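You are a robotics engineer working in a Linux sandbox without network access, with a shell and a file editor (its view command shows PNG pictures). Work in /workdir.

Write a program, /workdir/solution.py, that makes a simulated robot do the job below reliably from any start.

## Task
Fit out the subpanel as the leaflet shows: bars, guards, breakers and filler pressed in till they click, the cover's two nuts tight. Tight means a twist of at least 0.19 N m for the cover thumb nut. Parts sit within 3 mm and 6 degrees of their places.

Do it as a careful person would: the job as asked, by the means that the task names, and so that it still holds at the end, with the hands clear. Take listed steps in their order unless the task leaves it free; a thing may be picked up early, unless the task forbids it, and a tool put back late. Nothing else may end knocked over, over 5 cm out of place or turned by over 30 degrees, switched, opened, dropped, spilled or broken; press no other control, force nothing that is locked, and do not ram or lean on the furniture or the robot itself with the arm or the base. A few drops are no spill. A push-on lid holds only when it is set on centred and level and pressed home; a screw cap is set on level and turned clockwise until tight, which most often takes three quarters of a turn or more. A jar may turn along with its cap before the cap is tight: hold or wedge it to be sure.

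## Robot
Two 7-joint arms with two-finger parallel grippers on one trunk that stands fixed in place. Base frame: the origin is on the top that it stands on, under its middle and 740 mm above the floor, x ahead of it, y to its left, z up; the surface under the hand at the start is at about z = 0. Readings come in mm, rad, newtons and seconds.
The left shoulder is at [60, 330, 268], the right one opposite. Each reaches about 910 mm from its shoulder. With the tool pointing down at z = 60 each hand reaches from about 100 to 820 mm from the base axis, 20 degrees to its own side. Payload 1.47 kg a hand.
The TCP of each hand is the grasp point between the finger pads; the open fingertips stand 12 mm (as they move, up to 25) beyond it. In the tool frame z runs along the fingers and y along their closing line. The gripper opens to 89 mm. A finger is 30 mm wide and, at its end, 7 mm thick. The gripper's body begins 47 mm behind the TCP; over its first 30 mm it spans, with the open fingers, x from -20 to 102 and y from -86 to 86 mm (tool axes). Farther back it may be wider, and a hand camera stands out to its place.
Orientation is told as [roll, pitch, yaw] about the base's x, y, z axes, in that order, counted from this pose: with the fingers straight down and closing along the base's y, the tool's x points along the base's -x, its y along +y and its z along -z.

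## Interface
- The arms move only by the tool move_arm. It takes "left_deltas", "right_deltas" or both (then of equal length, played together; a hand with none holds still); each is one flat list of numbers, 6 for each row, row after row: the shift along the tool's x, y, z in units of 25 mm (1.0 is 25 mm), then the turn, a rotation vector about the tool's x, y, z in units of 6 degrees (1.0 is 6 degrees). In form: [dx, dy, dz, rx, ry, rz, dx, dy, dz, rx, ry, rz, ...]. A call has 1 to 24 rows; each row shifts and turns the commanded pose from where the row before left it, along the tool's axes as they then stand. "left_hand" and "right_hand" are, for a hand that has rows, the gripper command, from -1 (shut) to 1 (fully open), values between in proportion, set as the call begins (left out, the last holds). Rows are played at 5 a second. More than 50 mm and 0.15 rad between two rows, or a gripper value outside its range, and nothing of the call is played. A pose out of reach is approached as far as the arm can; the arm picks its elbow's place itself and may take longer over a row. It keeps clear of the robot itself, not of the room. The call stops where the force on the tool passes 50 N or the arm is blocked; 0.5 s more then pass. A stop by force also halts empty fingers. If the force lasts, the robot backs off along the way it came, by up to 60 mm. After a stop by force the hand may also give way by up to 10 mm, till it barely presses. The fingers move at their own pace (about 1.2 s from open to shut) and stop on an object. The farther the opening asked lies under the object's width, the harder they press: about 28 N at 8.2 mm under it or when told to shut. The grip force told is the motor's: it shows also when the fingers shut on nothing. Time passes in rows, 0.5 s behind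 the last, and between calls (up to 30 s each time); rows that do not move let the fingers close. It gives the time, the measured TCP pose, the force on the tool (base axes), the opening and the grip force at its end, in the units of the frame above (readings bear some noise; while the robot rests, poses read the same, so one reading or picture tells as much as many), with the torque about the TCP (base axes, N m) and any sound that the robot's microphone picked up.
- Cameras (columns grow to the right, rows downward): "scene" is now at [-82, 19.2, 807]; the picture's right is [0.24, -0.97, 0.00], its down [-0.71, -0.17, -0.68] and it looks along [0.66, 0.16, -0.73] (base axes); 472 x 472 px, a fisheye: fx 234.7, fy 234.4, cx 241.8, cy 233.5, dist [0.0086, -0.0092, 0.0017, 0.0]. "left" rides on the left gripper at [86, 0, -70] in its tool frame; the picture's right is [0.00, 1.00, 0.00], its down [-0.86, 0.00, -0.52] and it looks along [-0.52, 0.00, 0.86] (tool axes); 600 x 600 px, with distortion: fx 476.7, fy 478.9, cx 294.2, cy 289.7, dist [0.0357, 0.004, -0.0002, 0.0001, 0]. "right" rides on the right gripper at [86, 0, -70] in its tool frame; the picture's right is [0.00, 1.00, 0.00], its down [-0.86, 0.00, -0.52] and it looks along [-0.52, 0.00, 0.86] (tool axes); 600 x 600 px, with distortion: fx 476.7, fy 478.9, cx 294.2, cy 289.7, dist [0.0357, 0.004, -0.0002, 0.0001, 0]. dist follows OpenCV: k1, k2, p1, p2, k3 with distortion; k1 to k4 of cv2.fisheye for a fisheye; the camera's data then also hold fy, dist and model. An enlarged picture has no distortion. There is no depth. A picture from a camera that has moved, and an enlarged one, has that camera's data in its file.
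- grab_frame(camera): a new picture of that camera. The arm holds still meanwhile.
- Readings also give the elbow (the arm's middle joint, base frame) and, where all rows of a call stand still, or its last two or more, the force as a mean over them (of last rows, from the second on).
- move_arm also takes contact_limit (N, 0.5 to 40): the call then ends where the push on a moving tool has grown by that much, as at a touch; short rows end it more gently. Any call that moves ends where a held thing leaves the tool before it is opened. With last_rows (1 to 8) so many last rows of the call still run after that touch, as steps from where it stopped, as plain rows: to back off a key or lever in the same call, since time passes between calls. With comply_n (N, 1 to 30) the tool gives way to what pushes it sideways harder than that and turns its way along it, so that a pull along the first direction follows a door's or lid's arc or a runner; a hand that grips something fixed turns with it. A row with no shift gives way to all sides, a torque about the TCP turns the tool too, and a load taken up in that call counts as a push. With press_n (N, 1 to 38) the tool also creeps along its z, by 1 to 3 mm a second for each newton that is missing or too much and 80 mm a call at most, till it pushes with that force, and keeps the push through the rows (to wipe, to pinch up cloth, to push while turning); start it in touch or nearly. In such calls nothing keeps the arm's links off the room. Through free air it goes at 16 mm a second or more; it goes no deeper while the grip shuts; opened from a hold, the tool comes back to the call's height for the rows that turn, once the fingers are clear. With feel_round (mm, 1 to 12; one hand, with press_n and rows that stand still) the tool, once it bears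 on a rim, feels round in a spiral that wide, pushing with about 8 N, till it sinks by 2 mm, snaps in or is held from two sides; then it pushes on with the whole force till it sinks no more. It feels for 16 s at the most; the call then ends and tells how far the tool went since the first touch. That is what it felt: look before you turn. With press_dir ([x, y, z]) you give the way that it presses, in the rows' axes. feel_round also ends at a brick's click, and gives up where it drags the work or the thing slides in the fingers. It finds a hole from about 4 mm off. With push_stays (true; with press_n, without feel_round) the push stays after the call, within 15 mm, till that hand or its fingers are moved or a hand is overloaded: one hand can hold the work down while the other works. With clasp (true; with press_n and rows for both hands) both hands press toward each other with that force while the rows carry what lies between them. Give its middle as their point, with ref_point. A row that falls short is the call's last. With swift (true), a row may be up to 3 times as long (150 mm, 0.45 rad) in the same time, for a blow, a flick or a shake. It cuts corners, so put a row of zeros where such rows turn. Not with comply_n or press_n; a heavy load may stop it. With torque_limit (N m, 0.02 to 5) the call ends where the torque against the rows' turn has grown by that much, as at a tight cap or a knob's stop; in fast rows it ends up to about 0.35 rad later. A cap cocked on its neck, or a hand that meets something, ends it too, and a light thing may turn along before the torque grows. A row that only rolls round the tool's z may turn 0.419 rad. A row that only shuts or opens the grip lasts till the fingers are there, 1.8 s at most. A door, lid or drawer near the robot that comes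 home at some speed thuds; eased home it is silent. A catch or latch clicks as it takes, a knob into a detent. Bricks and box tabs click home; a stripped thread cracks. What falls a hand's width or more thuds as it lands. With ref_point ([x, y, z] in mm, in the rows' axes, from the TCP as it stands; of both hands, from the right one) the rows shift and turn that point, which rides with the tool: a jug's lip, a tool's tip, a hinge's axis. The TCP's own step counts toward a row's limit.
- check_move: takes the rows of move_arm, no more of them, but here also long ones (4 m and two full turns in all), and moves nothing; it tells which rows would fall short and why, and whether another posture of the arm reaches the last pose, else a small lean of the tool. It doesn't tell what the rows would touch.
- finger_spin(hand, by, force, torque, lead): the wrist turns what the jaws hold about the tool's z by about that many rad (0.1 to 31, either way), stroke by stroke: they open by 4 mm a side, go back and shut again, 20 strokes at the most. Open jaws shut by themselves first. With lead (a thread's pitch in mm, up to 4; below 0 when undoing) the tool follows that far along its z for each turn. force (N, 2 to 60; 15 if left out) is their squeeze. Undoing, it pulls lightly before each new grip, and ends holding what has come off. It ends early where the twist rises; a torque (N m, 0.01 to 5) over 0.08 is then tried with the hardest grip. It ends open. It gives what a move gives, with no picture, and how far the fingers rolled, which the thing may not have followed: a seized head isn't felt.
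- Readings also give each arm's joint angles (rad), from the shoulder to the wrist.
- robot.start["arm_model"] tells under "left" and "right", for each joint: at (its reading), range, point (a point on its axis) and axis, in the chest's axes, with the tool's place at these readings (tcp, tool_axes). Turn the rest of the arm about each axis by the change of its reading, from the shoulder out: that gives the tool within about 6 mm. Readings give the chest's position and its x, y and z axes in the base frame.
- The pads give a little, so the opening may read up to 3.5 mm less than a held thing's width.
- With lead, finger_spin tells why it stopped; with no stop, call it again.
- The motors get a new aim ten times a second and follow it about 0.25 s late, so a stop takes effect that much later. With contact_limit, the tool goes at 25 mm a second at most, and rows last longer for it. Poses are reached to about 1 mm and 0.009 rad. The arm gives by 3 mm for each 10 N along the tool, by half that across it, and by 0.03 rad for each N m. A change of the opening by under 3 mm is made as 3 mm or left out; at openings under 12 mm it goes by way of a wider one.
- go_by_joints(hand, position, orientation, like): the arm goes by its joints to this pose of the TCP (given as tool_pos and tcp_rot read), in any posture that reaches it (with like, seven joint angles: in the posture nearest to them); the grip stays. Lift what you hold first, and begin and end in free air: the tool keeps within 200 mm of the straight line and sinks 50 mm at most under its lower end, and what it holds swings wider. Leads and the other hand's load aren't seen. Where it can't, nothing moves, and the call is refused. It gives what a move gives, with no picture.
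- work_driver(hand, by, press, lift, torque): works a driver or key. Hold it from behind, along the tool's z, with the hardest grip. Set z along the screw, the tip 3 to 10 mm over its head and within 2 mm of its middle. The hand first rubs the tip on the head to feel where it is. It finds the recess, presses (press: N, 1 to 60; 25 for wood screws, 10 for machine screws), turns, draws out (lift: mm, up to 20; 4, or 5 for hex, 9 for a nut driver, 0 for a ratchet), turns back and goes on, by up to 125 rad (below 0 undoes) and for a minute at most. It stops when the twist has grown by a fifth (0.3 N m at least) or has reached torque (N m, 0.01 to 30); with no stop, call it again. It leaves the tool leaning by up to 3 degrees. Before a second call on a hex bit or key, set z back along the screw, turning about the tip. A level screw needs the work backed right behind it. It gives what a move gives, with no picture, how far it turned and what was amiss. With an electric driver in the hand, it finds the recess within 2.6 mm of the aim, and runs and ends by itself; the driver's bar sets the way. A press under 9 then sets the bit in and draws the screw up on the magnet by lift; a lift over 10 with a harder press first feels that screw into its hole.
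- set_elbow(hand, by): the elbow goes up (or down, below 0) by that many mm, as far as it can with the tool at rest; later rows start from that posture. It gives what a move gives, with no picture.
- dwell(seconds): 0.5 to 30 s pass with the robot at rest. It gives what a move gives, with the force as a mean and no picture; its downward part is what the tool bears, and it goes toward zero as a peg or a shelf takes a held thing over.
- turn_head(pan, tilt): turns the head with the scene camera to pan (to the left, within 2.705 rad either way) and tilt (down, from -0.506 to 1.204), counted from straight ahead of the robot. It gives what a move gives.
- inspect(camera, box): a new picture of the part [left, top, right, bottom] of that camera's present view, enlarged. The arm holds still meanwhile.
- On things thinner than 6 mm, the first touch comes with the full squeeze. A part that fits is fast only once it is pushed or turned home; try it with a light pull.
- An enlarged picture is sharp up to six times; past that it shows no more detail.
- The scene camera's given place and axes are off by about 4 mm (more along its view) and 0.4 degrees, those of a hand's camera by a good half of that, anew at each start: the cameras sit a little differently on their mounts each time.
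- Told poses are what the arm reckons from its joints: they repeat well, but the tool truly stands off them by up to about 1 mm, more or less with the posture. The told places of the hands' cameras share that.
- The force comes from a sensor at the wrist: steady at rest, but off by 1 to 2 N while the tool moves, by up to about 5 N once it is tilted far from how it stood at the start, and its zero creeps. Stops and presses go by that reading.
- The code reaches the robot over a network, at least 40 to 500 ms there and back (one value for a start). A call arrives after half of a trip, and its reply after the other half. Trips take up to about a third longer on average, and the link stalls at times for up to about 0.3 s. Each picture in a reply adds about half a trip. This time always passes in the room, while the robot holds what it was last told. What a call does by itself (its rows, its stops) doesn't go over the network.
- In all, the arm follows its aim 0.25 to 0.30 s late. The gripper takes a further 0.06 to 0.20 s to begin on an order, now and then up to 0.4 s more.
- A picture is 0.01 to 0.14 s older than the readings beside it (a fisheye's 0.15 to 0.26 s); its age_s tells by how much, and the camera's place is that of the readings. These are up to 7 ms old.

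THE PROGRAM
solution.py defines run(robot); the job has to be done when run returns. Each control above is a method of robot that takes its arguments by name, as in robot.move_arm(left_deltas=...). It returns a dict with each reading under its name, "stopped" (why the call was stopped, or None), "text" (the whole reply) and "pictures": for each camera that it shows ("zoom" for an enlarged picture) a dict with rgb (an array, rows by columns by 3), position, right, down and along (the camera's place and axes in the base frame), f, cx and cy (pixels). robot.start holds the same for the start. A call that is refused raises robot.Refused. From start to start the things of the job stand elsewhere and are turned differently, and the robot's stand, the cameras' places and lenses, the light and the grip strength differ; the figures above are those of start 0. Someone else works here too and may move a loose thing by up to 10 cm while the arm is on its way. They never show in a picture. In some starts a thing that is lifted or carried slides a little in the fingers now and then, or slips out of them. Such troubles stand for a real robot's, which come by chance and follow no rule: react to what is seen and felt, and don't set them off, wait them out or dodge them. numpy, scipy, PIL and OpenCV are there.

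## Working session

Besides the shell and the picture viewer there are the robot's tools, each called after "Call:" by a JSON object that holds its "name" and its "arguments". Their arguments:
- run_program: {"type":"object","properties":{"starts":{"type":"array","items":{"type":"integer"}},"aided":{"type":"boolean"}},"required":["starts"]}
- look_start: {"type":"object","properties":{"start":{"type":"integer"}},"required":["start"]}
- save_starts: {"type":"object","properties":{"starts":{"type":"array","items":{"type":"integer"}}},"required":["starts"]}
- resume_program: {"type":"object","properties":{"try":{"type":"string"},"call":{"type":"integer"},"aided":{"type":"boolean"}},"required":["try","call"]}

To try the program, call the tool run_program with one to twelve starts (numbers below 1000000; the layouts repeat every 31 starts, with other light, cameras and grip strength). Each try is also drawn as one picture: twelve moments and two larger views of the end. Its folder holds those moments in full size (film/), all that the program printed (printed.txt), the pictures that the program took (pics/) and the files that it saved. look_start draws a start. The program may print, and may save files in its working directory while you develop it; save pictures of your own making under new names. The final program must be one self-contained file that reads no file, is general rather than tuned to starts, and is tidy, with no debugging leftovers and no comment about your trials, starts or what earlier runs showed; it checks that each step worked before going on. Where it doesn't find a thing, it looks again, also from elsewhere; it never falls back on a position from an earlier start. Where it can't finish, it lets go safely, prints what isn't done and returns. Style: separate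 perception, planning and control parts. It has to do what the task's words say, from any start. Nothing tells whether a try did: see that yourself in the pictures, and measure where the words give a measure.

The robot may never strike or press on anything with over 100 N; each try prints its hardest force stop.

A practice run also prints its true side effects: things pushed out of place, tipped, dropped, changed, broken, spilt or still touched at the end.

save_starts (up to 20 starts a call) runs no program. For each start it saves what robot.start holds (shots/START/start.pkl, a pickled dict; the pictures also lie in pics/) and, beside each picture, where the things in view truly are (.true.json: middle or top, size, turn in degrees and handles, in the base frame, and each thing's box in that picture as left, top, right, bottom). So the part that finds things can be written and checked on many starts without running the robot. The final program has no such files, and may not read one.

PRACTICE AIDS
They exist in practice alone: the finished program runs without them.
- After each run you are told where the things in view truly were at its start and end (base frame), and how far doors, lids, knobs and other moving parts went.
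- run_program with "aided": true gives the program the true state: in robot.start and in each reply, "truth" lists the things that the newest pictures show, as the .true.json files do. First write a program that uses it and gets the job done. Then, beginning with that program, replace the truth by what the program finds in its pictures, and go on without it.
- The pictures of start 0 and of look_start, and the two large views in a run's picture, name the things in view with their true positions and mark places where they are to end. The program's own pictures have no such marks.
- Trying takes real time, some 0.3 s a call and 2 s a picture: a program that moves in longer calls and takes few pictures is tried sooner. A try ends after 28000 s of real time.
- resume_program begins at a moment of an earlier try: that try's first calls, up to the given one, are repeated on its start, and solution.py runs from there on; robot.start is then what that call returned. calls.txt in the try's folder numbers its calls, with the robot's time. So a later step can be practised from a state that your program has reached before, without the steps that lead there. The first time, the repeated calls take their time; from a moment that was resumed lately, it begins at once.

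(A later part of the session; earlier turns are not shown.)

```bash
cd /workdir; cat src/g_control.py src/h_scout.py
```

```text
# =============================================================================
# Control: the arms' moves, grips and pictures
# =============================================================================


GIVE = 0.55  # how far the arm gives, in mm for each newton


class Setback(Exception):
    """Something went otherwise than planned; where is the spot that needs a new look, if any."""

    def __init__(self, reason, where=None):
        super().__init__(reason)
        self.where = where


class Arm:
    def __init__(self, robot, side):
        self.robot, self.side = robot, side
        self.mount, self.calibrated = np.eye(4), False
        self.base = np.array(robot.start["arm_model"][side]["point"][0][:2])
        self.clicked, self.tare = False, np.zeros(3)
        self._note(robot.start)
        self.aim = self.tool  # the commanded pose, from which the rows of a move count

    def _note(self, reply):
        def reading(name):
            return reply[f"{self.side}_{name}"]
        self.tool = tool_pose(reading("tool_pos"), reading("tcp_rot"))
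        self.joints, self.width = np.array(reading("joint angles")), reading("width")
        self.force, self.torque = np.array(reading("ft_force")), np.array(reading("torque"))
        self.stopped, self.text = reply["stopped"] or "", reply["text"]
        self.clicked |= "snap" in str(reply.get("heard"))

    def _call(self, control, **arguments):
        try:
            self._note(getattr(self.robot, control)(**arguments))
        except self.robot.Refused as refusal:
            self.stopped = ""
            raise Setback(f"the robot refused a move: {refusal}") from None

    def _play(self, rows, width=None, **options):
        if width is not None:
            options[f"{self.side}_hand"] = float(np.clip(2 * width / WIDEST - 1, -1, 1))
        options = {name: value for name, value in options.items() if value is not None}
        self._call("move_arm", **{f"{self.side}_deltas": np.ravel(rows).tolist()}, **options)

    def _rows(self, goal, step, swing=0.1):
        """Rows that lead straight to a pose."""
        change = inverse(self.aim) @ goal
        twist = rotvec(change)
        count = max(1, math.ceil(max(norm(change[:3, 3]) / step, norm(twist) / swing)))
        return [[*Rotation.from_rotvec(-twist * k / count).apply(change[:3, 3] / count / 25), *(twist / count / (6 * DEG))]
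                for k in range(count)]

    def _check_arrival(self, goal):
        miss = norm(self.tool[:3, 3] - goal[:3, 3])
        self.aim = goal if miss < 3 and not self.stopped else self.tool
        if self.stopped:
            raise Setback(self.stopped, self.tool[:3, 3])
        if miss > 8:
            raise Setback(f"a move fell short by {miss:.0f} mm")

    def _verdict(self, goal):
        try:
            return self.robot.check_move(**{f"{self.side}_deltas": np.ravel(self._rows(goal, 100, 0.5)).tolist()})["text"]
        except self.robot.Refused:
            return ""

    def can_reach(self, goal):
        """Whether the robot would go straight to this pose."""
        return "every row is in reach" in self._verdict(goal)

    def can_take(self, goal):
        """Whether the robot has any posture for this pose."""
        return "no clear posture" not in self._verdict(goal)

    def line(self, goal, step=25.0, touch=None, width=None):
        """Goes straight to a pose. With touch, it stops where it meets so many newtons, and tells whether it did."""
        rows = self._rows(goal, step)
        for k in range(0, len(rows), 24):
            self._play(rows[k:k + 24], width, contact_limit=touch)
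            if self.stopped:
                break
        if touch and "as much as was asked" in self.stopped:
            way = unit(goal[:3, 3] - self.aim[:3, 3])
            self.aim = pose(self.aim[:3, 3] + way * (way @ (self.tool[:3, 3] - self.aim[:3, 3])), goal[:3, :3])
            return True
        self._check_arrival(goal)
        return False

    def rise(self, by, **options):
        return self.line(raised(self.aim, by), **options)

    def sink(self, goal, width=None):
        """Sinks through what should be free air."""
        if self.line(goal, 5, 8, width):
            self.rise(30)
            raise Setback("something is in the way", goal[:3, 3])

    def swing(self, goal, joints):
        """Goes by the joints to a pose, in the posture nearest to these angles; failing that, straight."""
        try:
            self._call("go_by_joints", hand=self.side, position=goal[:3, 3].tolist(), orientation=tool_angles(goal), like=joints.tolist())
        except Setback:
            if not self.can_reach(goal):
                raise
            self.line(goal)
        self._check_arrival(goal)

    def grip(self, width):
        self._play([[0] * 6], width)

    def settle(self, goal):
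        """Goes to a pose, and makes up for what the readings show it to be off sideways."""
        self.line(goal)
        for _ in range(2):
            miss = (goal - self.tool)[:2, 3]
            if norm(miss) > 0.3:
                self.line(shift(*miss) @ self.aim)

    def press(self, forces):
        """Leans on what the tool touches with each of these forces in turn, straight down, till it clicks."""
        outward = np.append(unit(self.tool[:2, 3] - self.base), 0)
        give = GIVE * (np.eye(3) + 0.35 * (np.outer(outward, Z) + np.outer(Z, outward)))
        for force in forces:
            if not self.clicked:
                goal = pose(-give @ (force * Z - self.force + self.tare)) @ self.aim
                self._play(self._rows(goal, 3))
                self.aim = self.tool if self.stopped else goal
        self.line(pose(self.tool[:3, 3], self.aim[:3, :3]), 10)

    def touch(self, goal, step, force):
        """Goes slowly toward a pose till it meets something; tells whether it did."""
        self.tare, self.clicked = self.force, False
        return self.line(goal, step, force)

    def spin(self, by, **options):
        self._call("finger_spin", hand=self.side, by=by, **options)
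        self.aim = self.tool

    def picture(self, box=(5, 5, 595, 595)):
        reply = self.robot.inspect(camera=self.side, box=[int(value) for value in box])
        return View(reply["pictures"]["zoom"], self.side, self.mount)


class Body:
    """Both arms, moved one at a time along planned routes."""

    def __init__(self, robot, planner):
        self.planner, self.arms = planner, {side: Arm(robot, side) for side in planner.arms}
        self.load = None  # a thing in the working hand, with its pose in the tool's frame

    def parking(self, side):
        base = self.planner.arms[side].base
        return hanging((base[0], base[1] + math.copysign(500, base[1]), 380), math.copysign(math.pi / 2, base[1]))

    def park(self, arm):
        if norm(arm.tool[:3, 3] - self.parking(arm.side)[:3, 3]) > 30:
            self.planner.refused[:] = [entry for entry in self.planner.refused if entry[1][2, 3] < 370]
            self.travel(arm, self.parking(arm.side))

    def use(self, side):
        """This arm, with the other out of its way."""
        for arm in self.arms.values():
            if arm.side != side:
                self.park(arm)
        return self.arms[side]

    def travel(self, arm, goal, may_rise=True):
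        """Brings the tool to a free place straight over a pose that it can reach from there."""
        route = self.planner.route(arm.side, arm.aim, arm.joints, goal, arm.width, self.load, may_rise)
        if route and route.lift[2, 3] > arm.aim[2, 3] + 1:
            try:
                arm.line(route.lift)
            except Setback:
                if arm.stopped:
                    raise
                return self.travel(arm, goal, False)
        try:
            if route is None:
                raise Setback("there is no route")
            for waypoint in route.waypoints:
                arm.swing(*waypoint)
            if arm.aim[2, 3] > goal[2, 3] + 1 and not arm.can_reach(goal):
                raise Setback("a pose is out of reach")
        except Setback as setback:
            if setback.where is None:
                self.planner.refused.append((arm.side, goal))
            raise

# =============================================================================
# Looking: where to point the cameras, and when
# =============================================================================


@functools.cache
def finger_shape(width):
    return Shape(fingers(width) + hand(width)[:2], piece=100.0)


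class Scout:
    def __init__(self, body):
        self.body, self.planner, self.world = body, body.planner, body.planner.world

    def view(self, arm, *box):
        """A picture, with all that is known to hide things in it."""
        view, load = arm.picture(*box), self.body.load
        view.blockers = [(finger_shape(round(arm.width)), view.tool)] + [(t.kind.shape, t.pose) for t in self.world.things if not t.loose]
        if load:
            view.blockers.append((load.kind.shape, view.tool @ load.pose))
        return view

    def closer(self, arm, view, point, reach=80.0):
        """An enlarged picture of what lies within reach of a point."""
        half = np.clip(reach * view.f / apply(inverse(view.pose), point)[2], 50, 295)
        middle = np.clip(view.project(point), half + 2, 598 - half)
        return self.view(arm, (*(middle - half), *(middle + half)))

    def aim(self, point, distance, sides=None, choose=lambda tools: tools, **options):
        """Points a hand's camera at a spot, and gives that arm."""
        for side in sides or self.planner.nearest_sides(point):
            for tool in choose(self.planner.viewpoints(side, point, distance, self.body.arms[side].joints, **options))[:3]:
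                try:
                    arm = self.body.use(side)
                    self.body.travel(arm, tool)
                    if arm.aim[2, 3] > tool[2, 3] + 1:
                        arm.line(tool)
                    if arm.width < WIDEST - 5:
                        arm.grip(WIDEST)
                    return arm
                except Setback:
                    continue
        raise Setback("no camera gets a view of the place")

    def sweep(self):
        """Finders for pictures from high over the whole table."""
        for arm in self.body.arms.values():
            arm.rise(max(0, 420 - arm.aim[2, 3]))
        finders = []
        for side, headings in (("right", (35, -10)), ("left", (-75, -25, 25, 65, 105))):
            arm = self.body.use(side)
            for angle in np.multiply(headings, DEG):
                tool = hanging((0, 0, 0), angle, 0.5434)
                eye = apply(flat(*self.planner.arms[side].base, angle), (400, 0, 540))
                try:
                    self.body.travel(arm, pose(eye - (tool @ CAMERA)[:3, 3]) @ tool)
                    finders.append(self.world.read(self.view(arm)))
                except Setback:
                    continue
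        return finders

    def survey(self):
        """Finds the box, the leaflet and the cover, and notes where else something stands."""
        world, finders = self.world, self.sweep()
        world.box = world.find_large(BOX, finders)
        if not world.box:
            raise Setback("the subpanel isn't in sight")
        world.find_large(LEAFLET, finders, world.box.pose @ shift(y=300))
        world.find_large(COVER, finders)
        for finder in finders:
            world.update(finder)

    def calibrate(self, side):
        """Measures how a hand's camera sits on its mount, by the box as seen from several sides."""
        arm, world, views = self.body.arms[side], self.world, []
        if arm.calibrated:
            return

        def most_different(tools):
            return sorted(tools, key=lambda tool: -min((norm(rotvec(inverse(view.tool) @ tool)) for view in views), default=0))
        for tilt in (0.0, 0.5, 0.2, 0.55):
            try:
                self.aim(apply(world.box.pose, (0, 0, 30)), 340, [side], most_different, tilts=(tilt,))
                views.append(self.view(arm))
            except Setback:
                continue
        if len(views) < 2:
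            raise Setback("the box can't be seen from enough sides")
        change, mount, match = calibrate(views, [world.box] + world.fitted)
        if match.support < 0.2:
            raise Setback("the box doesn't look as expected")
        if not any(other.calibrated for other in self.body.arms.values()):
            world.box.pose = change @ world.box.pose
        arm.mount, arm.calibrated = mount, True

    def look(self, point, distance=330.0, doubted=()):
        """Brings what is known round a spot up to date, finding the doubted things anew; gives the arm and its picture."""
        sides = [side for side in self.planner.nearest_sides(point) if self.planner.viewpoints(side, point, distance, np.zeros(7))]
        if not sides:
            raise Setback("no camera gets a view of the place")
        self.calibrate(sides[0])
        arm = self.aim(point, distance, sides)
        view = self.view(arm)
        self.world.things[:] = [thing for thing in self.world.things if thing not in doubted]
        self.world.update(self.world.read(view), functools.partial(self.closer, arm, view))
        return arm, view

    def explore(self, enough):
        """Looks where parts may lie, till enough() is true."""
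        visited = []
        while not enough() and len(visited) < 25:
            spot = self.world.unexplored(visited)
            if spot is None:
                break
            visited.append(spot)
            try:
                self.look(spot, 380)
            except Setback:
                continue
        return enough()

    def search(self, kind):
        """Looks for a part that isn't where it was: first nearby, then over the whole table again."""
        if not self.explore(lambda: self.world.of_kind(kind)):
            self.world.forget(self.world.box.middle, math.inf)
            for finder in self.sweep():
                self.world.update(finder)
            if not self.explore(lambda: self.world.of_kind(kind)):
                raise Setback("the part isn't in sight")

    def review(self, point):
        """A new look round a spot where something went amiss, and a close one at each part there."""
        world, point = self.world, np.append(point[:2], 10)
        covers = [thing for thing in world.of_kind(COVER) if norm(thing.middle - point) < 120]
        arm, view = self.look(point, 480 if covers else 330, covers)
        for thing in [t for t in world.things if t.loose and t.kind in PARTS and norm(t.middle - point) < 70 and world.on_mat(t)]:
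            kind = thing.kind
            finder = world.enlarged(self.closer(arm, view, thing.middle, kind.radius + 20), thing)
            found = finder.identify(finder.view.project(thing.middle), PARTS, [(kind, kind.rest_of(thing.pose))])
            merit, seen = max([finder.rate(kind, thing.pose)] + [(found[0] - 0.02, found[1])] * bool(found), key=first)
            thing.kind, thing.pose = seen.kind, seen.pose
            if merit < 0.1:
                world.things.remove(thing)

    def confirm(self, arm, thing):
        """From just over a thing: its pose as this arm sees it, or None if it lies so differently that a new plan is due."""
        kind, view = thing.kind, self.view(arm)
        merit, change = fit_lying(view, kind, thing.pose, 6)
        if merit < 0.55:
            merit, change = max((merit + 0.05, change), fit_lying(view, kind, thing.pose, 20), key=first)
        flipped = False
        for flip in kind.flips:
            other, more = fit_lying(view, kind, change @ thing.pose @ flip, 3)
            if other > merit + 0.015:
                merit, change, flipped, thing.pose = other, more @ change, True, thing.pose @ flip
        if merit < 0.42:
            raise Setback("the part has moved", thing.middle)
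        seen, moved = change @ thing.pose, norm(apply(change @ thing.pose - thing.pose, kind.shape.corners)).max()
        thing.pose = flat(*(seen[:2, 3] - thing.pose[:2, 3]), 0) @ pose(thing.pose[:3, 3], (flat(0, 0, rotvec(change)[2]) @ thing.pose)[:3, :3])
        thing.kind = Finder(view, self.world.mats[arm.side]).best_sort(kind, seen, 6)
        return None if flipped or moved > 12 or thing.kind is not kind else seen

    def locate(self, arm, thing, seat):
        """How far a thing that was let go stands off its seat; its pose is brought up to date."""
        kind = thing.kind
        spread = (0.4, 0.4, 3, 0.003, 0.003, 1e-4) if kind is NUT else (2, 2, 3, 3 / kind.radius, 3 / kind.radius, 2 / kind.radius)
        change, match = fit_near(self.view(arm), [Thing(kind, seat)], apply(seat, kind.middle), spread, 8)
        if match.support < 0.3:
            return math.inf
        thing.pose = change @ thing.pose
        return norm(apply(change @ seat - seat, kind.shape.corners)).max()
```

```bash
cd /workdir; cat src/i_handling.py src/j_job.py; cat dev/hook.py
```

```text
# =============================================================================
# Handling: taking a part, setting it down, and fitting it
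# =============================================================================


FORCES = (12, 22, 31, 39, 46)  # the steps by which a push grows till a part clicks
TIGHT = 0.26  # the twist for a nut, in N m: well over the 0.19 asked


class Handler:
    """Carries out one planned move of one thing."""

    def __init__(self, scout, thing, move):
        self.scout, self.body, self.world = scout, scout.body, scout.world
        self.thing, self.kind, self.move = thing, thing.kind, move
        self.arm = self.body.use(move.side)

    def pick(self):
        """Takes the thing; or leaves it and says no, if it lies otherwise than the plan supposed."""
        arm, thing, grip, opening = self.arm, self.thing, self.move.grip, self.move.opening
        self.body.travel(arm, thing.pose @ grip.tool)
        tips = apply(thing.pose @ grip.tool, gripper_points(opening)[0])
        height = apply(thing.pose, self.kind.shape.corners)[:, 2].max() + 10 - tips[:, 2].min()
        arm.sink(raised(thing.pose @ grip.tool, height), opening)
        if abs(arm.width - opening) > 3:
            arm.grip(opening)
        seen = self.scout.confirm(arm, thing)
        if seen is None:
            return False
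        arm.line(raised(seen @ grip.tool, height))
        arm.sink(seen @ grip.tool)
        arm.grip(max(0, grip.width - 12))
        if not self.holds():
            arm.grip(opening)
            arm.rise(height)
            raise Setback("the fingers didn't shut on the part", thing.middle)
        self.world.things.remove(thing)
        self.body.load = Thing(self.kind, inverse(grip.tool))
        return True

    def holds(self):
        return -4.5 < self.arm.width - self.move.grip.width < 2.5

    def hover(self, goal):
        """Brings the load just over all that is near its goal, and sees how it sits in the fingers.

        Gives the picture, the height, and how far the load has slid: infinite if it can't be made out.
        """
        arm, load = self.arm, self.body.load
        tool = goal @ inverse(load.pose)
        height = max(12, 6 - Relief(self.world).over(apply(tool, swept(load)), 6).min())
        if norm(arm.aim[:2, 3] - tool[:2, 3]) > 15 or norm(rotvec(inverse(arm.aim) @ tool)) > 0.4:
            self.body.travel(arm, tool)
        arm.sink(raised(tool, height))
        if not self.holds():
            raise Setback("the part has left the fingers", arm.tool[:3, 3])
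        view = self.scout.view(arm)
        for reach in (6, 15):
            held, match = fit_in_hand(view, self.kind, load.pose, reach)
            if match.support > 0.4:
                slide, load.pose = norm(apply(held - load.pose, self.kind.shape.corners)).max(), held
                return view, height, slide
        return view, height, math.inf

    def let_go(self, opening, T):
        self.thing, self.body.load = Thing(self.kind, T), None
        self.world.things.append(self.thing)
        self.arm.grip(opening)

    def set_down(self, goal):
        arm = self.arm
        seen = self.hover(goal)[2] < math.inf
        tool = goal @ inverse(self.body.load.pose)
        if seen:
            arm.sink(raised(tool, 6))
        arm.touch(raised(tool, -3), 1.5, 3)
        self.let_go(self.move.opening, goal)
        arm.rise(15, step=5)

    def put_back(self):
        """After a setback: gets the hand empty, with its load back where it came from. Tells whether it was still held."""
        self.arm.grip(max(0, self.move.grip.width - 12))
        if not self.holds():
            self.body.load = None
            self.world.forget(self.arm.tool[:3, 3], 150)
            return False
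        self.set_down(self.thing.pose)
        return True

    def fit(self):
        """Sets the load on its seat and makes it fast there."""
        arm = self.arm
        for miss in ((0, 0), (0, 0), (1.2, 0), (-1.2, 0), (0, 1.2), (0, -1.2)):
            seat, above = self.set_on_seat(miss)
            if seat is not None and self.make_fast(seat):
                self.thing.loose, self.thing.pose = False, self.move.goal
                self.world.fitted.append(self.thing)
                return
            if not self.body.load:
                break
            arm.rise(above[2, 3] - arm.aim[2, 3], step=8)
        raise Setback("the part doesn't go home")

    def set_on_seat(self, miss):
        """Lowers the load till it rests. Gives the seat's pose as this arm sees it (None if the load stays high) and the pose above."""
        arm, world, goal = self.arm, self.world, self.move.goal
        view, height, slide = self.hover(goal)
        if slide > 6:
            view, height, slide = self.hover(goal)
        if slide == math.inf:
            raise Setback("the part can't be made out between the fingers")
        seat = fit_box(view, [world.box] + world.fitted, goal[:3, 3])[0] @ goal
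        tool = shift(*miss) @ seat @ inverse(self.body.load.pose)
        arm.settle(raised(tool, height))
        arm.touch(raised(tool, -3), 3, 4)
        return seat if arm.tool[2, 3] - tool[2, 3] < (10 if self.kind is NUT else 4.5) else None, raised(tool, height)

    def make_fast(self, seat):
        """Tells whether the part has gone home; if not, it may still be held."""
        arm, kind = self.arm, self.kind
        if kind is NUT:
            return self.screw_down(seat)
        if kind is COVER:
            self.release()
            return self.scout.locate(arm, self.thing, seat) < 6
        if kind in BARS or kind is GUARD:  # these would slide in the fingers under the whole push
            arm.press(FORCES[:1])
            self.release()
            if not (arm.clicked or self.press_on_top(seat)):
                self.scout.locate(arm, self.thing, seat)
        else:
            arm.press(FORCES)
            if arm.clicked:
                self.release()
        return arm.clicked

    def release(self):
        self.let_go(self.move.grip.width + 6, self.move.goal)
        self.arm.rise(22, step=8)

    def press_on_top(self, seat):
        arm = self.arm
        top = hanging(apply(seat, (0, 0, self.kind.shape.high[2] + fingertip(0))), heading(arm.aim[:, 0]))
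        arm.grip(0)
        arm.line(raised(top, 6))
        arm.touch(raised(top, -3), 1.5, 3)
        arm.press(FORCES)
        arm.rise(15, step=8)
        return arm.clicked

    def screw_down(self, seat):
        arm, width = self.arm, self.move.grip.width
        self.let_go(width + 8, self.move.goal)
        arm.settle(hanging(apply(seat, (0, 0, 9.5 + fingertip(width))), heading(arm.aim[:, 0])))
        for _ in range(6):
            arm.spin(31, force=15, torque=TIGHT, lead=1.0)
            if arm.stopped:
                break
        tight = "torque asked for" in arm.stopped
        arm.rise(22, step=8)
        return self.scout.locate(arm, self.thing, seat) < 2.5 and tight

# =============================================================================
# The job: fetch each part, turn it upright where need be, and fit it
# =============================================================================


class Job:
    def __init__(self, robot):
        feet = [Thing(COLUMN, shift(*model["point"][0][:2]), False) for model in map(robot.start["arm_model"].get, ("left", "right"))]
        self.world = World(feet + [Thing(MAST, shift(), False)])
        self.planner = Planner(robot.start, self.world)
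        self.body = Body(robot, self.planner)
        self.scout = Scout(self.body)
        self.todo = leaflet_steps()

    def prepare(self):
        self.scout.survey()
        self.scout.calibrate("left")
        wanted = Counter(step.kind for step in self.todo)
        self.scout.explore(lambda: all(len(self.world.of_kind(kind)) >= count for kind, count in wanted.items()))

    def work(self):
        while self.todo:
            self.do(self.todo[0])
            self.todo.pop(0)

    def leave(self):
        for arm in self.body.arms.values():
            try:
                self.body.park(arm)
            except Setback as setback:
                print(f"The {arm.side} arm stays where it is: {setback}")
        for step in self.todo:
            print(f"Not done: {step.name}")

    def do(self, step):
        """Works at one step till its part is fast."""
        doubt, setbacks, fitted = None, 0, len(self.world.fitted)
        self.planner.refused.clear()
        for _ in range(24):
            try:
                spot, doubt = doubt, None
                if spot is not None:
                    self.scout.review(spot)
                self.advance(step)
            except Setback as setback:
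                print(f"{step.name}: {setback}")
                doubt, setbacks = setback.where, setbacks + 1
            if len(self.world.fitted) > fitted:
                return
            if setbacks > 6 or self.body.load:
                break
        raise Setback(f"giving up on the {step.name}")

    def advance(self, step):
        """Makes one move with the step's part."""
        self.scout.search(step.kind)
        thing, move = self.choose(step)
        self.scout.calibrate(move.side)
        handler = Handler(self.scout, thing, move)
        if not handler.pick():
            return
        try:
            handler.fit() if move.final else handler.set_down(move.goal)
        except Setback as setback:
            if self.body.load and not handler.put_back():
                raise Setback("the part slipped out of the fingers", handler.arm.tool[:3, 3]) from setback
            raise

    def choose(self, step):
        """A part for the step, and the best planned move with it whose poses the robot can take."""
        kind = step.kind
        for thing in sorted(self.world.of_kind(kind), key=lambda t: norm(t.middle - self.world.box.middle) + 1000 * (kind.rest_of(t.pose) > 0)):
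            for move in itertools.islice(self.planner.moves(thing, step), 12):
                arm = self.body.use(move.side)
                beyond = [T @ move.grip.tool for T in (thing.pose, move.goal) if not arm.can_take(T @ move.grip.tool)]
                if not beyond:
                    return thing, move
                self.planner.refused += [(move.side, tool) for tool in beyond]
        raise Setback("there is no way to take the part", thing.middle)


def run(robot):
    job = Job(robot)
    try:
        job.prepare()
        job.work()
    except Setback as setback:
        print(f"Stopped: {setback}")
    finally:
        job.leave()

# ---------------- development hooks (never in the final file)
import pickle,time,base64,zlib,os
np.set_printoptions(precision=2,suppress=True,linewidth=200)
_log=open('log.txt','w'); _G=dict(n=0,clock=0,truth={},t0=time.time(),job=None)
def LOG(*a): print(f"[{_G['n']} {_G['clock']:.0f}s {time.time()-_G['t0']:.0f}]",*a,file=_log,flush=True)
def SAY(*a): LOG(*a); _print(*a)
_print=print
def print(*a,**k):
    if 'file' not in k: LOG('PRINT',*a)
    _print(*a,**k)
def six(T): return np.append(T[:3,3],rotvec(T)/DEG)
class Spy:
    def __init__(s,r): s._r=r; s.start=r.start; s.Refused=r.Refused
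    def __getattr__(s,name):
        f=getattr(s._r,name)
        def g(**k):
            _G['n']+=1
            t0=time.time()
            try: rep=f(**k)
            except s._r.Refused as e: LOG('  REFUSED',name,str(e)[:150],{a:np.array(v) for a,v in k.items() if a in('position','like')},[a.joints for a in _G['job'].body.arms.values() if a.side==k.get('hand')]); raise
            e=_G.setdefault('T',{}).setdefault(name,[0,0]); e[0]+=1; e[1]+=time.time()-t0
            _G['clock']=rep.get('clock',_G['clock'])
            t=rep.get('truth')
            if t:
                _G['truth']=t['things'] if isinstance(t,dict) else t
                _G.setdefault('all',{}).update({(o['name'],tuple(o['centre'])):o for o in _G['truth']})
            side=k.get('hand') or ('left' if 'left_deltas' in k else 'right')
            if name=='check_move':
                if 'every row' not in rep['text'] and 'another posture' not in rep['text']: LOG('  check',rep['text'][:200].replace('\n',' '))
            elif name!='inspect':
                extra={a:v for a,v in rep.items() if not a.startswith(('left_','right_','chest','head','stop')) and 'joints allow' not in a and a not in('text','pictures','truth','clock','arm_model') and v is not None}
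                opts={a:v for a,v in k.items() if not a.endswith('deltas') and a not in('hand','position','orientation','like','press_dir')}
                if opts or extra or rep['stopped'] or norm(np.array(rep[side+'_ft_force']))>6:
                    LOG('  ',name,side[0],{a:round(v,2) if isinstance(v,float) else v for a,v in opts.items()},'p',np.array(rep[side+'_tool_pos']),'F',np.array(rep[side+'_ft_force']),'M',np.array(rep[side+'_torque']),'w',rep[side+'_width'],extra or '',(rep['stopped'] or '')[:90])
            return rep
        return g
def draw_match(tag,match):
    views=list({id(t[0]):t[0] for t in match.terms}.values())
    for j,v in enumerate(views):
        im=cv2.resize((255*(v.rgb/255.)**0.65).astype('uint8'),None,fx=1.5,fy=1.5,interpolation=cv2.INTER_CUBIC)
        for (view,sh,place),e,fit in zip(match.terms,match.edges,getattr(match,'fits',[])):
            if view is not v: continue
            T=place(match.x); i=e.index
            a=(v.pixels(apply(T,sh.middle[i]-0.4*sh.half[i]))+.5)*1.5-.5; b=(v.pixels(apply(T,sh.middle[i]+0.4*sh.half[i]))+.5)*1.5-.5
            for p,q,f in zip(a,b,fit): cv2.line(im,tuple((p*16).astype(int)),tuple((q*16).astype(int)),(0,255,255) if f>0.4 else (255,60,200),1,cv2.LINE_AA,4)
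        cv2.imwrite(f"o{_G['n']:04d}_{tag}{j or ''}.jpg",im[...,::-1],[1,80])
def keep(tag,view,**k):
    pickle.dump(dict(png=cv2.imencode('.png',view.rgb)[1],f=view.f,centre=view.centre,told=view.told,pose=view.pose,camera=view.camera,
        things=[(t.kind.name,t.pose,t.loose) for t in _G['job'].world.things],width=_G['job'].body.arms[view.camera].width,truth=_G['truth'],**k),open(f"k{_G['n']:04d}_{tag}.pkl",'wb'))
def wrapf(name,after,owner=None):
    f=getattr(owner,name) if owner else globals()[name]
    def g(*a,**k):
        r=f(*a,**k); after(r,*a,**k); return r
    if owner: setattr(owner,name,g)
    else: globals()[name]=g
def _hand(r,view,kind,held,reach):
    LOG(' in hand',kind.name,six(shift(z=-15)@r[0]@inverse(held)@shift(z=15)),'sup %.2f seen %.0f'%(r[1].support,r[1].seen),r[1].doubt[:3]); draw_match('hand',r[1]); keep('hand',view,kind=kind.name,held=held)
wrapf('fit_in_hand',_hand)
def _box(r,view,things,about): LOG(' box fit',r[1].x*[1,1,1,1e3,1e3,1e3],'sup %.2f seen %.0f'%(r[1].support,r[1].seen)); draw_match('box',r[1])
wrapf('fit_box',_box)
def _cal(r,views,things): LOG(' calib',r[2].x*[1,1,1e3,1,1,1,1e3,1e3,1e3],'sup %.2f'%r[2].support,len(views),r[2].doubt[:6]); draw_match('cal',r[2])
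wrapf('calibrate',_cal)
def _near(r,view,things,about,spread,reach):
    if things[0].kind is not BOX:
        kind=things[0].kind; LOG(' pregrasp',kind.name,r[1].x*[1,1,1,1/DEG,1/DEG,1/DEG],'sup %.2f seen %.0f'%(r[1].support,r[1].seen)); 
        if _G.get('pre')!=_G['n']: _G['pre']=_G['n']; draw_match('pre',r[1]); keep('pre',view,kind=kind.name,T=things[0].pose)
wrapf('fit_near',_near)
def _id(r,finder,at,kinds,*a,**k):
    LOG(' identify',r and '%.2f %s rest %d'%(r[0],r[1].kind.name,r[1].kind.rest_of(r[1].pose)),finder.view.ground(at,10)[:2]); keep('id',finder.view,at=at,mat=finder.mat,found=r and (r[0],r[1].kind.name,r[1].pose))
wrapf('identify',_id,Finder)
def _rv(r,s,point): LOG(' reviewed',point,[(t.kind.name,t.kind.rest_of(t.pose),t.middle) for t in s.world.things if t.loose and norm(t.middle-point)<200],[(o['name'],o['centre'],o['tilt']) for o in _G['truth'] if norm(np.array(o['centre'])-point)<200])
wrapf('review',_rv,Scout)
def _loc(r,s,arm,thing,seat): LOG(' located',thing.kind.name,'%.1f'%r)
wrapf('locate',_loc,Scout)
def _cf(r,s,arm,thing):
    if r is None: LOG(' REPLAN',thing.kind.name)
wrapf('confirm',_cf,Scout)
def _lean(T): return math.degrees(math.atan2(T[2,0],-T[2,2]))
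_pick=Handler.pick
def pick(s):
    thing,m=s.thing,s.move
    LOG('MOVE',thing.kind.name,m.side,'from',thing.middle,'r%d'%thing.kind.rest_of(thing.pose),'final' if m.final else 'rest %d'%thing.kind.rest_of(m.goal),'lean %.0f>%.0f w %.0f/%.0f'%(_lean(thing.pose@m.grip.tool),_lean(m.goal@m.grip.tool),m.grip.width,m.opening),'to',m.goal[:3,3]); return _pick(s)
Handler.pick=pick
def _on(r,s,miss): LOG(' TOUCH',(s.arm.tool@s.body.load.pose-(s.move.goal if r[0] is None else r[0]))[:3,3],'HIGH' if r[0] is None else '',s.arm.clicked)
wrapf('set_on_seat',_on,Handler)
_arr=Arm._check_arrival
def arr(s,goal):
    e=s.tool[:3,3]-goal[:3,3]; _G.setdefault('E',[]).append((_G['n'],*e,*rotvec(pose(rotation=s.tool[:3,:3]@goal[:3,:3].T))/DEG))
    if norm(e)>2: LOG('  MISS',e,'F',s.force,s.text[:300].replace('\n',' | ') if norm(e)>6 else '')
    return _arr(s,goal)
Arm._check_arrival=arr
KINDS={k.name:k for k in PARTS+[BOX,COVER,LEAFLET,COLUMN,MAST]}
def state(job,robot):
    w=job.world
    return dict(things=[(t.kind.name,t.pose,t.loose,t in w.fitted) for t in w.things],maps=[np.packbits(m) for m in(w.clear,w.strange,w.table)],mats=w.mats,todo=len(job.todo),refused=job.planner.refused,
        arms={k:(a.mount,a.calibrated,a.aim) for k,a in job.body.arms.items()},start={k:v for k,v in robot.start.items() if k in('arm_model','chest position')},n=_G['n'])
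def restore(job,d):
    w=job.world; w.things[:]=[Thing(KINDS[n],T,l) for n,T,l,_ in d['things']]; w.fitted=[t for t,e in zip(w.things,d['things']) if e[3]]; w.box=[t for t in w.things if t.kind is BOX][0]
    w.clear,w.strange,w.table=[np.unpackbits(m).reshape(w.clear.shape)>0 for m in d['maps']]; w.mats=d['mats']; job.todo=job.todo[len(job.todo)-d['todo']:]; job.planner.refused=d['refused']
    if hasattr(job,'body'):
        for k,a in job.body.arms.items(): a.mount,a.calibrated,aim=d['arms'][k]; a.aim=aim if norm(aim[:3,3]-a.tool[:3,3])<3 else a.tool
_adv=Job.advance
def advance(s,step,*a):
    LOG('STEP',step.name); pickle.dump(state(s,_G['robot']),open(f"s{_G['n']:04d}.pkl",'wb')); return _adv(s,step,*a)
Job.advance=advance
RESUME=None
def run(robot):
    d=RESUME and pickle.loads(zlib.decompress(base64.b64decode(RESUME)))
    robot=_G['robot']=Spy(robot)
    if d: robot.start={**robot.start,**d['start']}; _G['n']=d['n']
    job=_G['job']=Job(robot)
    try:
        if d: restore(job,d)
        else: job.prepare()
        job.work()
    except Setback as e: print('Stopped:',e)
    finally:
        if job.world.box: pickle.dump(state(job,robot),open('end.pkl','wb'))
        job.leave()
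        np.save('E.npy',np.array(_G.get('E',[]))); LOG('END',{k:(v[0],round(v[1]/v[0],1)) for k,v in _G.get('T',{}).items()},'cpu %.0f'%time.process_time()); _print('left',len(job.todo),'calls',_G['n'],'clock',_G['clock'],'real %.0f'%(time.time()-_G['t0']))
```

```bash
cd /workdir; cat src/d_scene.py
```

```text
# =============================================================================
# Perception, part 2: which things lie where on the mat
# =============================================================================

TINTS = np.array([[1 / 3, 1 / 3, 1 / 3], [-0.85, 1, -0.15], [0, 1, -1]], np.float32).T  # lightness, green, yellow

# How each paint differs from the mat beside it, and by how much that varies, in the tints above
PAINTS = {
    "dark": ((-0.46, -0.18, -0.19), (0.28, 0.05, 0.08)),
    "steel": ((-0.4, -0.17, -0.2), (0.4, 0.05, 0.08)),
    "grey": ((0.52, -0.16, -0.21), (0.2, 0.05, 0.07)),
    "white": ((0.78, -0.16, -0.17), (0.25, 0.05, 0.07)),
    "silver": ((0.45, -0.14, -0.19), (0.4, 0.07, 0.08)),
    "brass": ((0.12, -0.24, 0.52), (0.4, 0.07, 0.14)),
    "yellow": ((0.25, -0.14, 0.92), (0.35, 0.06, 0.27)),
    "button": ((0.1, -0.15, 0.4), (0.5, 0.08, 0.4)),
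    "blue": ((0.0, 0.12, -0.72), (0.3, 0.12, 0.15)),
    "red": ((-0.12, -0.93, -0.1), (0.3, 0.2, 0.1)),
}
MAT = np.array([4.5, 0.09, 0.31])  # roughly: each camera's own figure is found from here


def paint_cost(paint, colour, trust_in_light=1.0):
    middle, spread = PAINTS[paint]
    return float(((colour - middle) / spread) ** 2 @ (trust_in_light, 1, 1))


def first(entry):
    return entry[0]


class Thing:
    def __init__(self, kind, T, loose=True):
        self.kind, self.pose, self.loose = kind, T, loose

    @property
    def middle(self):
        return apply(self.pose, self.kind.middle)


def telltale(view, kind, T):
    """For a bar: 1 if its top in this pose shows the row of screws, -1 if it is bare, 0 if it is out of sight."""
    if kind not in BARS:
        return 0.0
    screws, eye, ramp = round(kind.shape.high[0] / 7), apply(inverse(T), view.pose[:3, 3]), unit(np.arange(28) - 13.5)[:, None]
    ripples = []
    for y, z in itertools.product((-3, 0, 3), (16.4, 17)):
        line = np.array([(x, y, 17) for x in np.arange(0.25 - 7 * screws, 7 * screws, 0.5)])
        points = apply(T, line + (z - 17) * Z)
        pixels = view.project(points)
        seen = view.inside(pixels) & ~view.blocked(points, (kind.shape, T)) & ~kind.shape.hides(eye, line, -0.1)
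        rows = view.sample(pixels).reshape(screws, 28, 3)[seen.reshape(screws, 28).all(1)]  # one row for each screw
        if len(rows) > 1:
            rows = rows - rows.mean(1, keepdims=True) - ramp * (rows * ramp).sum(1, keepdims=True)
            ripples.append(((rows.sum(0) ** 2).sum() - (rows ** 2).sum()) / (28 * len(rows) * (len(rows) - 1)))
    return float(np.clip(math.sqrt(max(0, *ripples)) / 0.015 - 2, -1, 1)) if ripples else 0.0


class Finder:
    """Explains what a picture shows against the mat, by the outlines, edges and colours of things."""

    def __init__(self, view, mat):
        self.view = view
        colour = np.log(cv2.GaussianBlur(view.rgb.astype(np.float32), (0, 0), 0.8) + 8) @ TINTS
        some = colour[::4, ::4].reshape(-1, 3)
        for _ in range(5):
            alike = (np.abs(some - mat) < (9, 0.07, 0.14)).all(1)
            if alike.mean() > 0.15:
                mat = np.median(some[alike], 0)
        self.mat, self.colour = mat, colour - mat
        self.glare = (view.rgb.max(2) >= 245) & (self.colour[..., 0] > 0.45)
        self.bare = (np.hypot(self.colour[..., 1] / 0.085, self.colour[..., 2] / 0.17) < 1) & ~self.glare
        self.hidden = np.pad(np.zeros(np.subtract(self.bare.shape, 4), bool), 2, constant_values=True)
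        for shape, T in view.blockers:
            self.hidden |= view.outline(shape.solids, T, 5)
        self.bare &= ~self.hidden
        self.filled = np.where(self.bare, -1, ~self.hidden).astype(np.float32)  # 1: a thing, -1: the mat, 0: can't tell

    def scale(self, point):
        """Pixels for each mm at this point."""
        return self.view.f / max(apply(inverse(self.view.pose), point)[2], 50)

    def explain(self, thing, margin=3.0):
        covered = self.view.outline(thing.kind.shape.solids, thing.pose, 1 + margin * self.scale(thing.middle))
        self.filled[covered & (self.filled > 0)] = 0

    def guesses(self, kind, rest, at, yaws=None):
        """(score, pose) of the two ways in which a thing near this pixel would fill its outline best."""
        view, height = self.view, apply(rest, kind.middle)[2]
        spot = view.ground(at, height)
        cell = max(1.4, kind.radius / 24) * self.scale(spot)
        half = 48 if kind.radius > 25 else 24
        grid = np.mgrid[-half:half, -half:half].T * cell + at
        window = view.sample(grid, cv2.blur(self.filled, (math.ceil(cell),) * 2)) * view.inside(grid, 0)
        spectrum = cv2.dft(window.astype(np.float32))
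        if yaws is None:
            yaws = np.arange(0, 2 * math.pi / (kind.repeat if rest[2, 2] > 0.9 else 1) - 1e-3, 10 * DEG)
        solids, scores, poses, reach = kind.shape.solids[:8], [], [], round(0.45 * half)
        corners, ends = apply(rest, np.vstack(solids)), np.cumsum([len(solid) for solid in solids])[:-1]
        for yaw in yaws:
            inside = np.zeros(window.shape, np.uint8)
            for outline in np.split((view.project(apply(flat(*spot[:2], yaw), corners)) - at) / cell + half, ends):
                fill(inside, outline)
            kernel = (1.5 * inside - 0.5 * widen(inside, 3)).astype(np.float32)
            score = cv2.idft(cv2.mulSpectrums(spectrum, cv2.dft(kernel), 0, conjB=True), flags=cv2.DFT_SCALE | cv2.DFT_REAL_OUTPUT)
            _, best, _, where = cv2.minMaxLoc(np.roll(score, reach, (0, 1))[:2 * reach + 1, :2 * reach + 1])
            scores.append(best / max(np.abs(kernel).sum(), 1))
            poses.append(flat(*view.ground(at + (np.array(where) - reach) * cell, height)[:2], yaw) @ rest)
        peaks = np.nonzero((scores >= np.roll(scores, 1)) & (scores >= np.roll(scores, -1)))[0]
        return sorted(((scores[k], poses[k]) for k in peaks), key=first, reverse=True)[:2]

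    def shares(self, kind, T):
        """What share of a thing's outline shows something, shows the mat, and spills over its border."""
        view, scale = self.view, self.scale(apply(T, kind.middle))
        inside = view.outline(kind.shape.solids, T)
        core = widen(inside, -1 - 0.7 * scale) > 0
        ring = (widen(inside, 2 + 3.5 * scale) > 0) & (widen(inside, 1 + 1.2 * scale) == 0)
        in_view = view.inside(view.project(apply(T, kind.shape.middle))).mean()
        if not core.any() or not ring.any():
            return 0.0, 0.0, 0.0
        return in_view * (self.filled[core] > 0).mean(), in_view * self.bare[core].mean(), (self.filled[ring] > 0).mean()

    def colours(self, kind, T):
        """The colour that each paint of a thing shows, against the mat round it."""
        view = self.view
        labels = np.zeros(view.size[::-1], np.uint8)
        far = [-norm(apply(T, solid.mean(0)) - view.pose[:3, 3]) for solid in kind.shape.solids]
        for k in np.argsort(far):
            fill(labels, view.project(apply(T, kind.shape.solids[k])), 1 + kind.paints.index(kind.paints[k]))
        near = (widen(labels, 12) > 0) & self.bare
        light = np.percentile(self.colour[near, 0], 70) if near.any() else 0.0
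        colours = {}
        for paint in set(kind.paints):
            k = kind.paints.index(paint)
            rows, columns = np.nonzero((widen(labels == 1 + k, -1) > 0) & ~self.glare)
            pixels = np.transpose([columns, rows])[::1 + len(rows) // 100]
            pixels = pixels[~view.blocked(view.ground(pixels, apply(T, kind.shape.solids[k].mean(0))[2]), (kind.shape, T))]
            if len(pixels) >= 6:
                colours[paint] = np.median(self.colour[pixels[:, 1], pixels[:, 0]], 0) - (light, 0, 0)
        return colours

    def discord(self, kind, T):
        """How badly the colours suit such a thing."""
        return min(20.0, sum(min(paint_cost(paint, colour), 14) for paint, colour in self.colours(kind, T).items()))

    def best_sort(self, kind, T, bias=0.0):
        """The kind, among those of this shape, that the colours suit best."""
        sorts = SLIM_BREAKERS if kind in SLIM_BREAKERS else [kind]
        return min(sorts, key=lambda sort: self.discord(sort, T) - bias * (sort is kind))

    def rate(self, kind, T, reach=4.0):
        """Fits a thing that rests on the table near this pose; gives (merit, thing)."""
        T, match = fit_on_table([self.view], kind, T, reach)
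        shown, bare, spill = self.shares(kind, T)
        merit = match.support - 2 * bare - 0.7 * spill - 0.02 * self.discord(kind, T) - 2 * max(0, 0.7 - shown)
        return merit + 0.1 * telltale(self.view, kind, T), Thing(kind, T)

    def identify(self, at, kinds, likely=(), most=6):
        """(merit, thing) for what lies at this pixel, or None. likely: (kind, rest number) pairs besides the usual."""
        half = max(3, round(5 * self.scale(self.view.ground(at))))
        patch = tuple(slice(max(0, int(k) - half), max(0, int(k)) + half) for k in at[::-1])
        if self.glare[patch].mean() < 0.3:
            colour = np.median(self.colour[patch], (0, 1))
            kinds = [kind for kind in kinds if min(paint_cost(paint, colour, 0.2) for paint in kind.paints) < 20]
        ways = [(kind, number) for kind in kinds for number in range(len(kind.rests))]
        rated = []
        for odd in (False, True):
            guesses = [(score, kind, T) for kind, number in ways if odd == (number >= kind.usual and (kind, number) not in likely)
                       for score, T in self.guesses(kind, kind.rests[number], at) if score > 0.4]
            guesses = [(score - 0.01 * self.discord(kind, T), kind, T) for score, kind, T in sorted(guesses, key=first, reverse=True)[:4 * most]]
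            guesses.sort(key=first, reverse=True)
            for score, kind, T in guesses[:most]:
                if score > guesses[0][0] - 0.15:
                    merit, thing = self.rate(kind, T)
                    rated.append((merit - 0.12 * odd, thing))
            if rated and max(map(first, rated)) > 0.3:
                break
        if not rated:
            return None
        best = max(rated, key=first)[1]
        kind = self.best_sort(best.kind, best.pose)
        return max((self.rate(kind, best.pose @ flip) for flip in [np.eye(4)] + kind.flips), key=first)


def fit_on_table(views, kind, T, reach=0.0):
    """The pose, slid and turned on the table, in which a thing lies best on the pictures' edges."""
    middle = apply(T, kind.middle)
    start = shift(-middle[0], -middle[1]) @ T

    def placed(x):
        return flat(middle[0] + x[0], middle[1] + x[1], x[2]) @ start
    size = max(reach, 2.0)
    match = Match([(view, kind.shape, lambda x, back=inverse(view.pose): back @ placed(x)) for view in views],
                  (size, size, size / kind.radius if kind.repeat < 24 or abs(T[2, 2]) < 0.9 else 1e-4))
    if reach:
        match.search(reach, 500)
    return placed(match.refine().x), match


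CELL = 2.0
CORNER = np.array([-200.0, -900.0])
CELLS = np.mgrid[:500, :1000].transpose(1, 2, 0) * CELL + CORNER  # the x and y of each cell of the maps


def cells(points):
    """The index into the maps of the cells under these points."""
    index = np.rint((np.asarray(points)[..., :2] - CORNER) / CELL).astype(int)
    return np.clip(index[..., 0], 0, 499), np.clip(index[..., 1], 0, 999)


def stamp(grid, points, value=1):
    fill(grid, ((np.asarray(points)[:, :2] - CORNER) / CELL)[:, ::-1], value)


def blobs(mask):
    """(area in square mm, mask) of each connected patch of a map."""
    count, labels, stats, _ = cv2.connectedComponentsWithStats(mask.astype(np.uint8))
    return [(stats[k, cv2.CC_STAT_AREA] * CELL ** 2, labels == k) for k in range(1, count)]


class World:
    """What is known of the table: its things, where the mat was seen, and what is there but unexplained."""

    def __init__(self, columns):
        self.things, self.box, self.mats = list(columns), None, {}
        self.fitted = []  # the things that sit in the box
        self.clear, self.strange, self.table = np.zeros((3,) + CELLS.shape[:2], bool)

    def of_kind(self, kind):
        return [thing for thing in self.things if thing.kind is kind and thing.loose]

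    @staticmethod
    def on_mat(thing):
        return apply(thing.pose, thing.kind.shape.corners)[:, 2].min() < 3

    def read(self, view):
        """Notes where a picture shows the mat, and gives its finder."""
        finder = Finder(view, self.mats.get(view.camera, MAT))
        self.mats[view.camera] = finder.mat
        self.clear |= self._spread(view, finder.bare) > 0.9
        solid = [patch for area, patch in blobs(widen(self.clear, -5)) if area > 6000]
        if solid:
            table = np.zeros(self.table.shape, np.uint8)
            stamp(table, CELLS[np.any(solid, 0)])
            self.table = widen(table, 5) > 0
        return finder

    @staticmethod
    def _spread(view, image):
        """An image of the picture's size, laid out on the table."""
        pixels = view.project(np.dstack([CELLS, np.zeros(CELLS.shape[:2])]))
        return view.sample(pixels, image.astype(np.float32)) * view.inside(pixels)

    def prepare(self, finder, but=None):
        """Leaves in a finder only what is on the table and is not a known thing; gives each pixel's place."""
        view = finder.view
        ground = view.ground(np.mgrid[:view.size[0], :view.size[1]].T)
        finder.filled[~self.table[cells(ground)]] = 0
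        for thing in self.things:
            if thing is not but:
                finder.explain(thing, 3 if thing.kind in PARTS + [BOX, COVER] else 12)
        return ground

    @staticmethod
    def _seeds(finder, ground, thinnest, area=True):
        """(pixel, radius in mm) of the thickest unexplained patches, one after the other."""
        view = finder.view
        size = ((ground - view.pose[:3, 3]) @ view.pose[:3, 2]) / view.f
        todo = (area & (size < 2.5)).astype(np.uint8)
        for _ in range(40):
            todo[finder.filled <= 0] = 0
            _, radius, _, at = cv2.minMaxLoc((cv2.distanceTransform(todo, cv2.DIST_L2, 3) * size).astype(np.float32))
            if radius < thinnest:
                return
            yield np.array(at, float), radius
            cv2.circle(todo, at, round(max(1.6 * radius, 14) / size[at[::-1]]), 0, -1)

    def find_large(self, kind, finders, near=None):
        """Looks for the box, the cover or (near a given pose) the leaflet; adds it if it is found."""
        guesses, yaws = [], None if near is None else heading(near[:, 0]) + np.arange(-10, 11, 5) * DEG
        for finder in finders:
            seeds = [at for at, _ in itertools.islice(self._seeds(finder, self.prepare(finder), 25), 6)]
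            for at in seeds if near is None else [finder.view.project(apply(near, kind.middle))]:
                if finder.view.inside(at, -200):
                    guesses += [(score, T, finder) for score, T in finder.guesses(kind, kind.rests[0], at, yaws)[:1]]
        rated = []
        for _, rough, finder in sorted(guesses, key=first, reverse=True)[:3]:
            for _, T in finder.guesses(kind, kind.rests[0], finder.view.project(apply(rough, kind.middle)), yaws):
                T, match = fit_on_table([finder.view], kind, fit_on_table([finder.view], kind, T, 20)[0], 4)
                _, bare, spill = finder.shares(kind, T)
                rated.append((match.support - 2 * bare - 0.3 * spill, Thing(kind, T, loose=kind is COVER)))
        merit, thing = max(rated, key=first, default=(0, None))
        if merit < 0.15:
            return None
        self.things.append(thing)
        return thing

    def station(self, points):
        """Which points lie where this job's parts belong: beside the box and not at the next job."""
        return apply(inverse(self.box.pose), points)[..., 0] < 380

    def update(self, finder, closer=None):
        """Forgets the things that a picture shows to be gone; closer(point) gives an enlarged view of what is new."""
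        view, inland = finder.view, widen(self.table, -8) > 0
        for thing in [thing for thing in self.things if thing.loose and self.on_mat(thing)]:
            shown, bare, _ = finder.shares(thing.kind, thing.pose)
            if bare > 0.3:
                self.things.remove(thing)
            elif shown + bare > 0.85 and finder.scale(thing.middle) > 0.9:
                T, match = fit_on_table([view], thing.kind, thing.pose, 5)
                if match.support > 0.3:
                    thing.pose = T
                elif bare > 0.08:
                    self.things.remove(thing)
        if closer and not any(thing.kind is COVER for thing in self.things):
            self.find_large(COVER, [finder])
        ground = self.prepare(finder)
        for at, radius in self._seeds(finder, ground, 4, self.station(ground) & inland[cells(ground)]) if closer else ():
            point = view.ground(at, 10)
            near = self.enlarged(closer(point)) if radius < 45 else None
            found = near and near.identify(near.view.project(point), PARTS)
            if found and found[0] > (0.22 if norm(at - view.centre) < 70 else 0.42):
                self.things.append(found[1])
                finder.explain(found[1])
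        shown = self._spread(view, ~finder.hidden) > 0.9
        self.strange[shown] = (widen(widen(self._spread(view, finder.filled) > 0.9, -2), 2) > 0)[shown]
        self.strange &= inland

    def forget(self, point, radius):
        """Takes the mat round a point as unseen."""
        self.clear &= norm(CELLS - point[:2]) > radius

    def enlarged(self, view, but=None):
        finder = Finder(view, self.mats[view.camera])
        self.prepare(finder, but)
        return finder

    def unexplored(self, visited):
        """The middle of the place that is most likely to hold a part not yet found, or None."""
        covered = np.zeros(self.clear.shape, np.uint8)
        for thing in self.things:
            stamp(covered, apply(thing.pose, thing.kind.shape.corners))
        spots = np.dstack([CELLS, np.zeros(CELLS.shape[:2])])
        todo = (widen(self.table, -8) > 0) & self.station(spots) & (widen(covered, 3) == 0)
        for spot in visited:
            todo &= norm(spots - spot) > 70
        for mask in (self.strange & todo, ~self.clear & todo):
            mask = widen(mask, -3)
            if mask.any():
                return spots[np.unravel_index((cv2.blur(mask.astype(np.float32), (90, 90)) * mask).argmax(), mask.shape)]
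        return None


def calibrate(views, things):
    """Corrects the box's pose and finds a camera's mount, from pictures of the box and the things in it."""
    centre = things[0].pose

    def moved(x):
        return centre @ flat(*x[:3]) @ inverse(centre)
    match = Match([(view, thing.kind.shape, lambda x, view=view, T=thing.pose: inverse(view.told @ nudge(x[3:])) @ moved(x) @ T)
                   for view in views for thing in things], (5, 5, 0.02, 2, 2, 3, 0.004, 0.004, 0.004))
    match.search(12).search(3).refine((0.8, 0.5, 0.3, 0.3))
    return moved(match.x), nudge(match.x[3:]), match


def fit_in_hand(view, kind, held, reach):
    """The pose in the tool's frame of a thing that may have slid and turned between the pads."""
    back = inverse(view.pose) @ view.tool

    def slid(x):
        return about_pads(nudge(x)) @ held
    match = Match([(view, kind.shape, lambda x: back @ slid(x))], np.multiply((1, 0.15, 1, 0.006, 0.03, 0.006), reach / 2))
    return slid(match.search(reach).refine().x), match


def fit_near(view, things, about, spread, reach):
    """The shift by which things stand off their poses, all together, as seen near a point."""
    back, about = inverse(view.pose), pose(about)

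    def moved(x):
        return about @ nudge(x) @ inverse(about)
    match = Match([(view, thing.kind.shape, lambda x, T=thing.pose: back @ moved(x) @ T) for thing in things], spread)
    return moved(match.search(reach).refine().x), match


def fit_lying(view, kind, T, reach):
    """How well a thing that lies near this pose fits the picture, and the shift by which it does."""
    spread = np.multiply((1, 1, 0, 0, 0, 1 / kind.radius if kind is not NUT else 1e-4), reach / 2) + (0, 0, 0.8, 0.003, 0.003, 0)
    change, match = fit_near(view, [Thing(kind, T)], apply(T, kind.middle), spread, reach)
    return match.support + 0.1 * telltale(view, kind, change @ T), change


def fit_box(view, things, about):
    return fit_near(view, things, about, (1.0, 1.0, 0.7, 0.003, 0.003, 0.004), 3)
```

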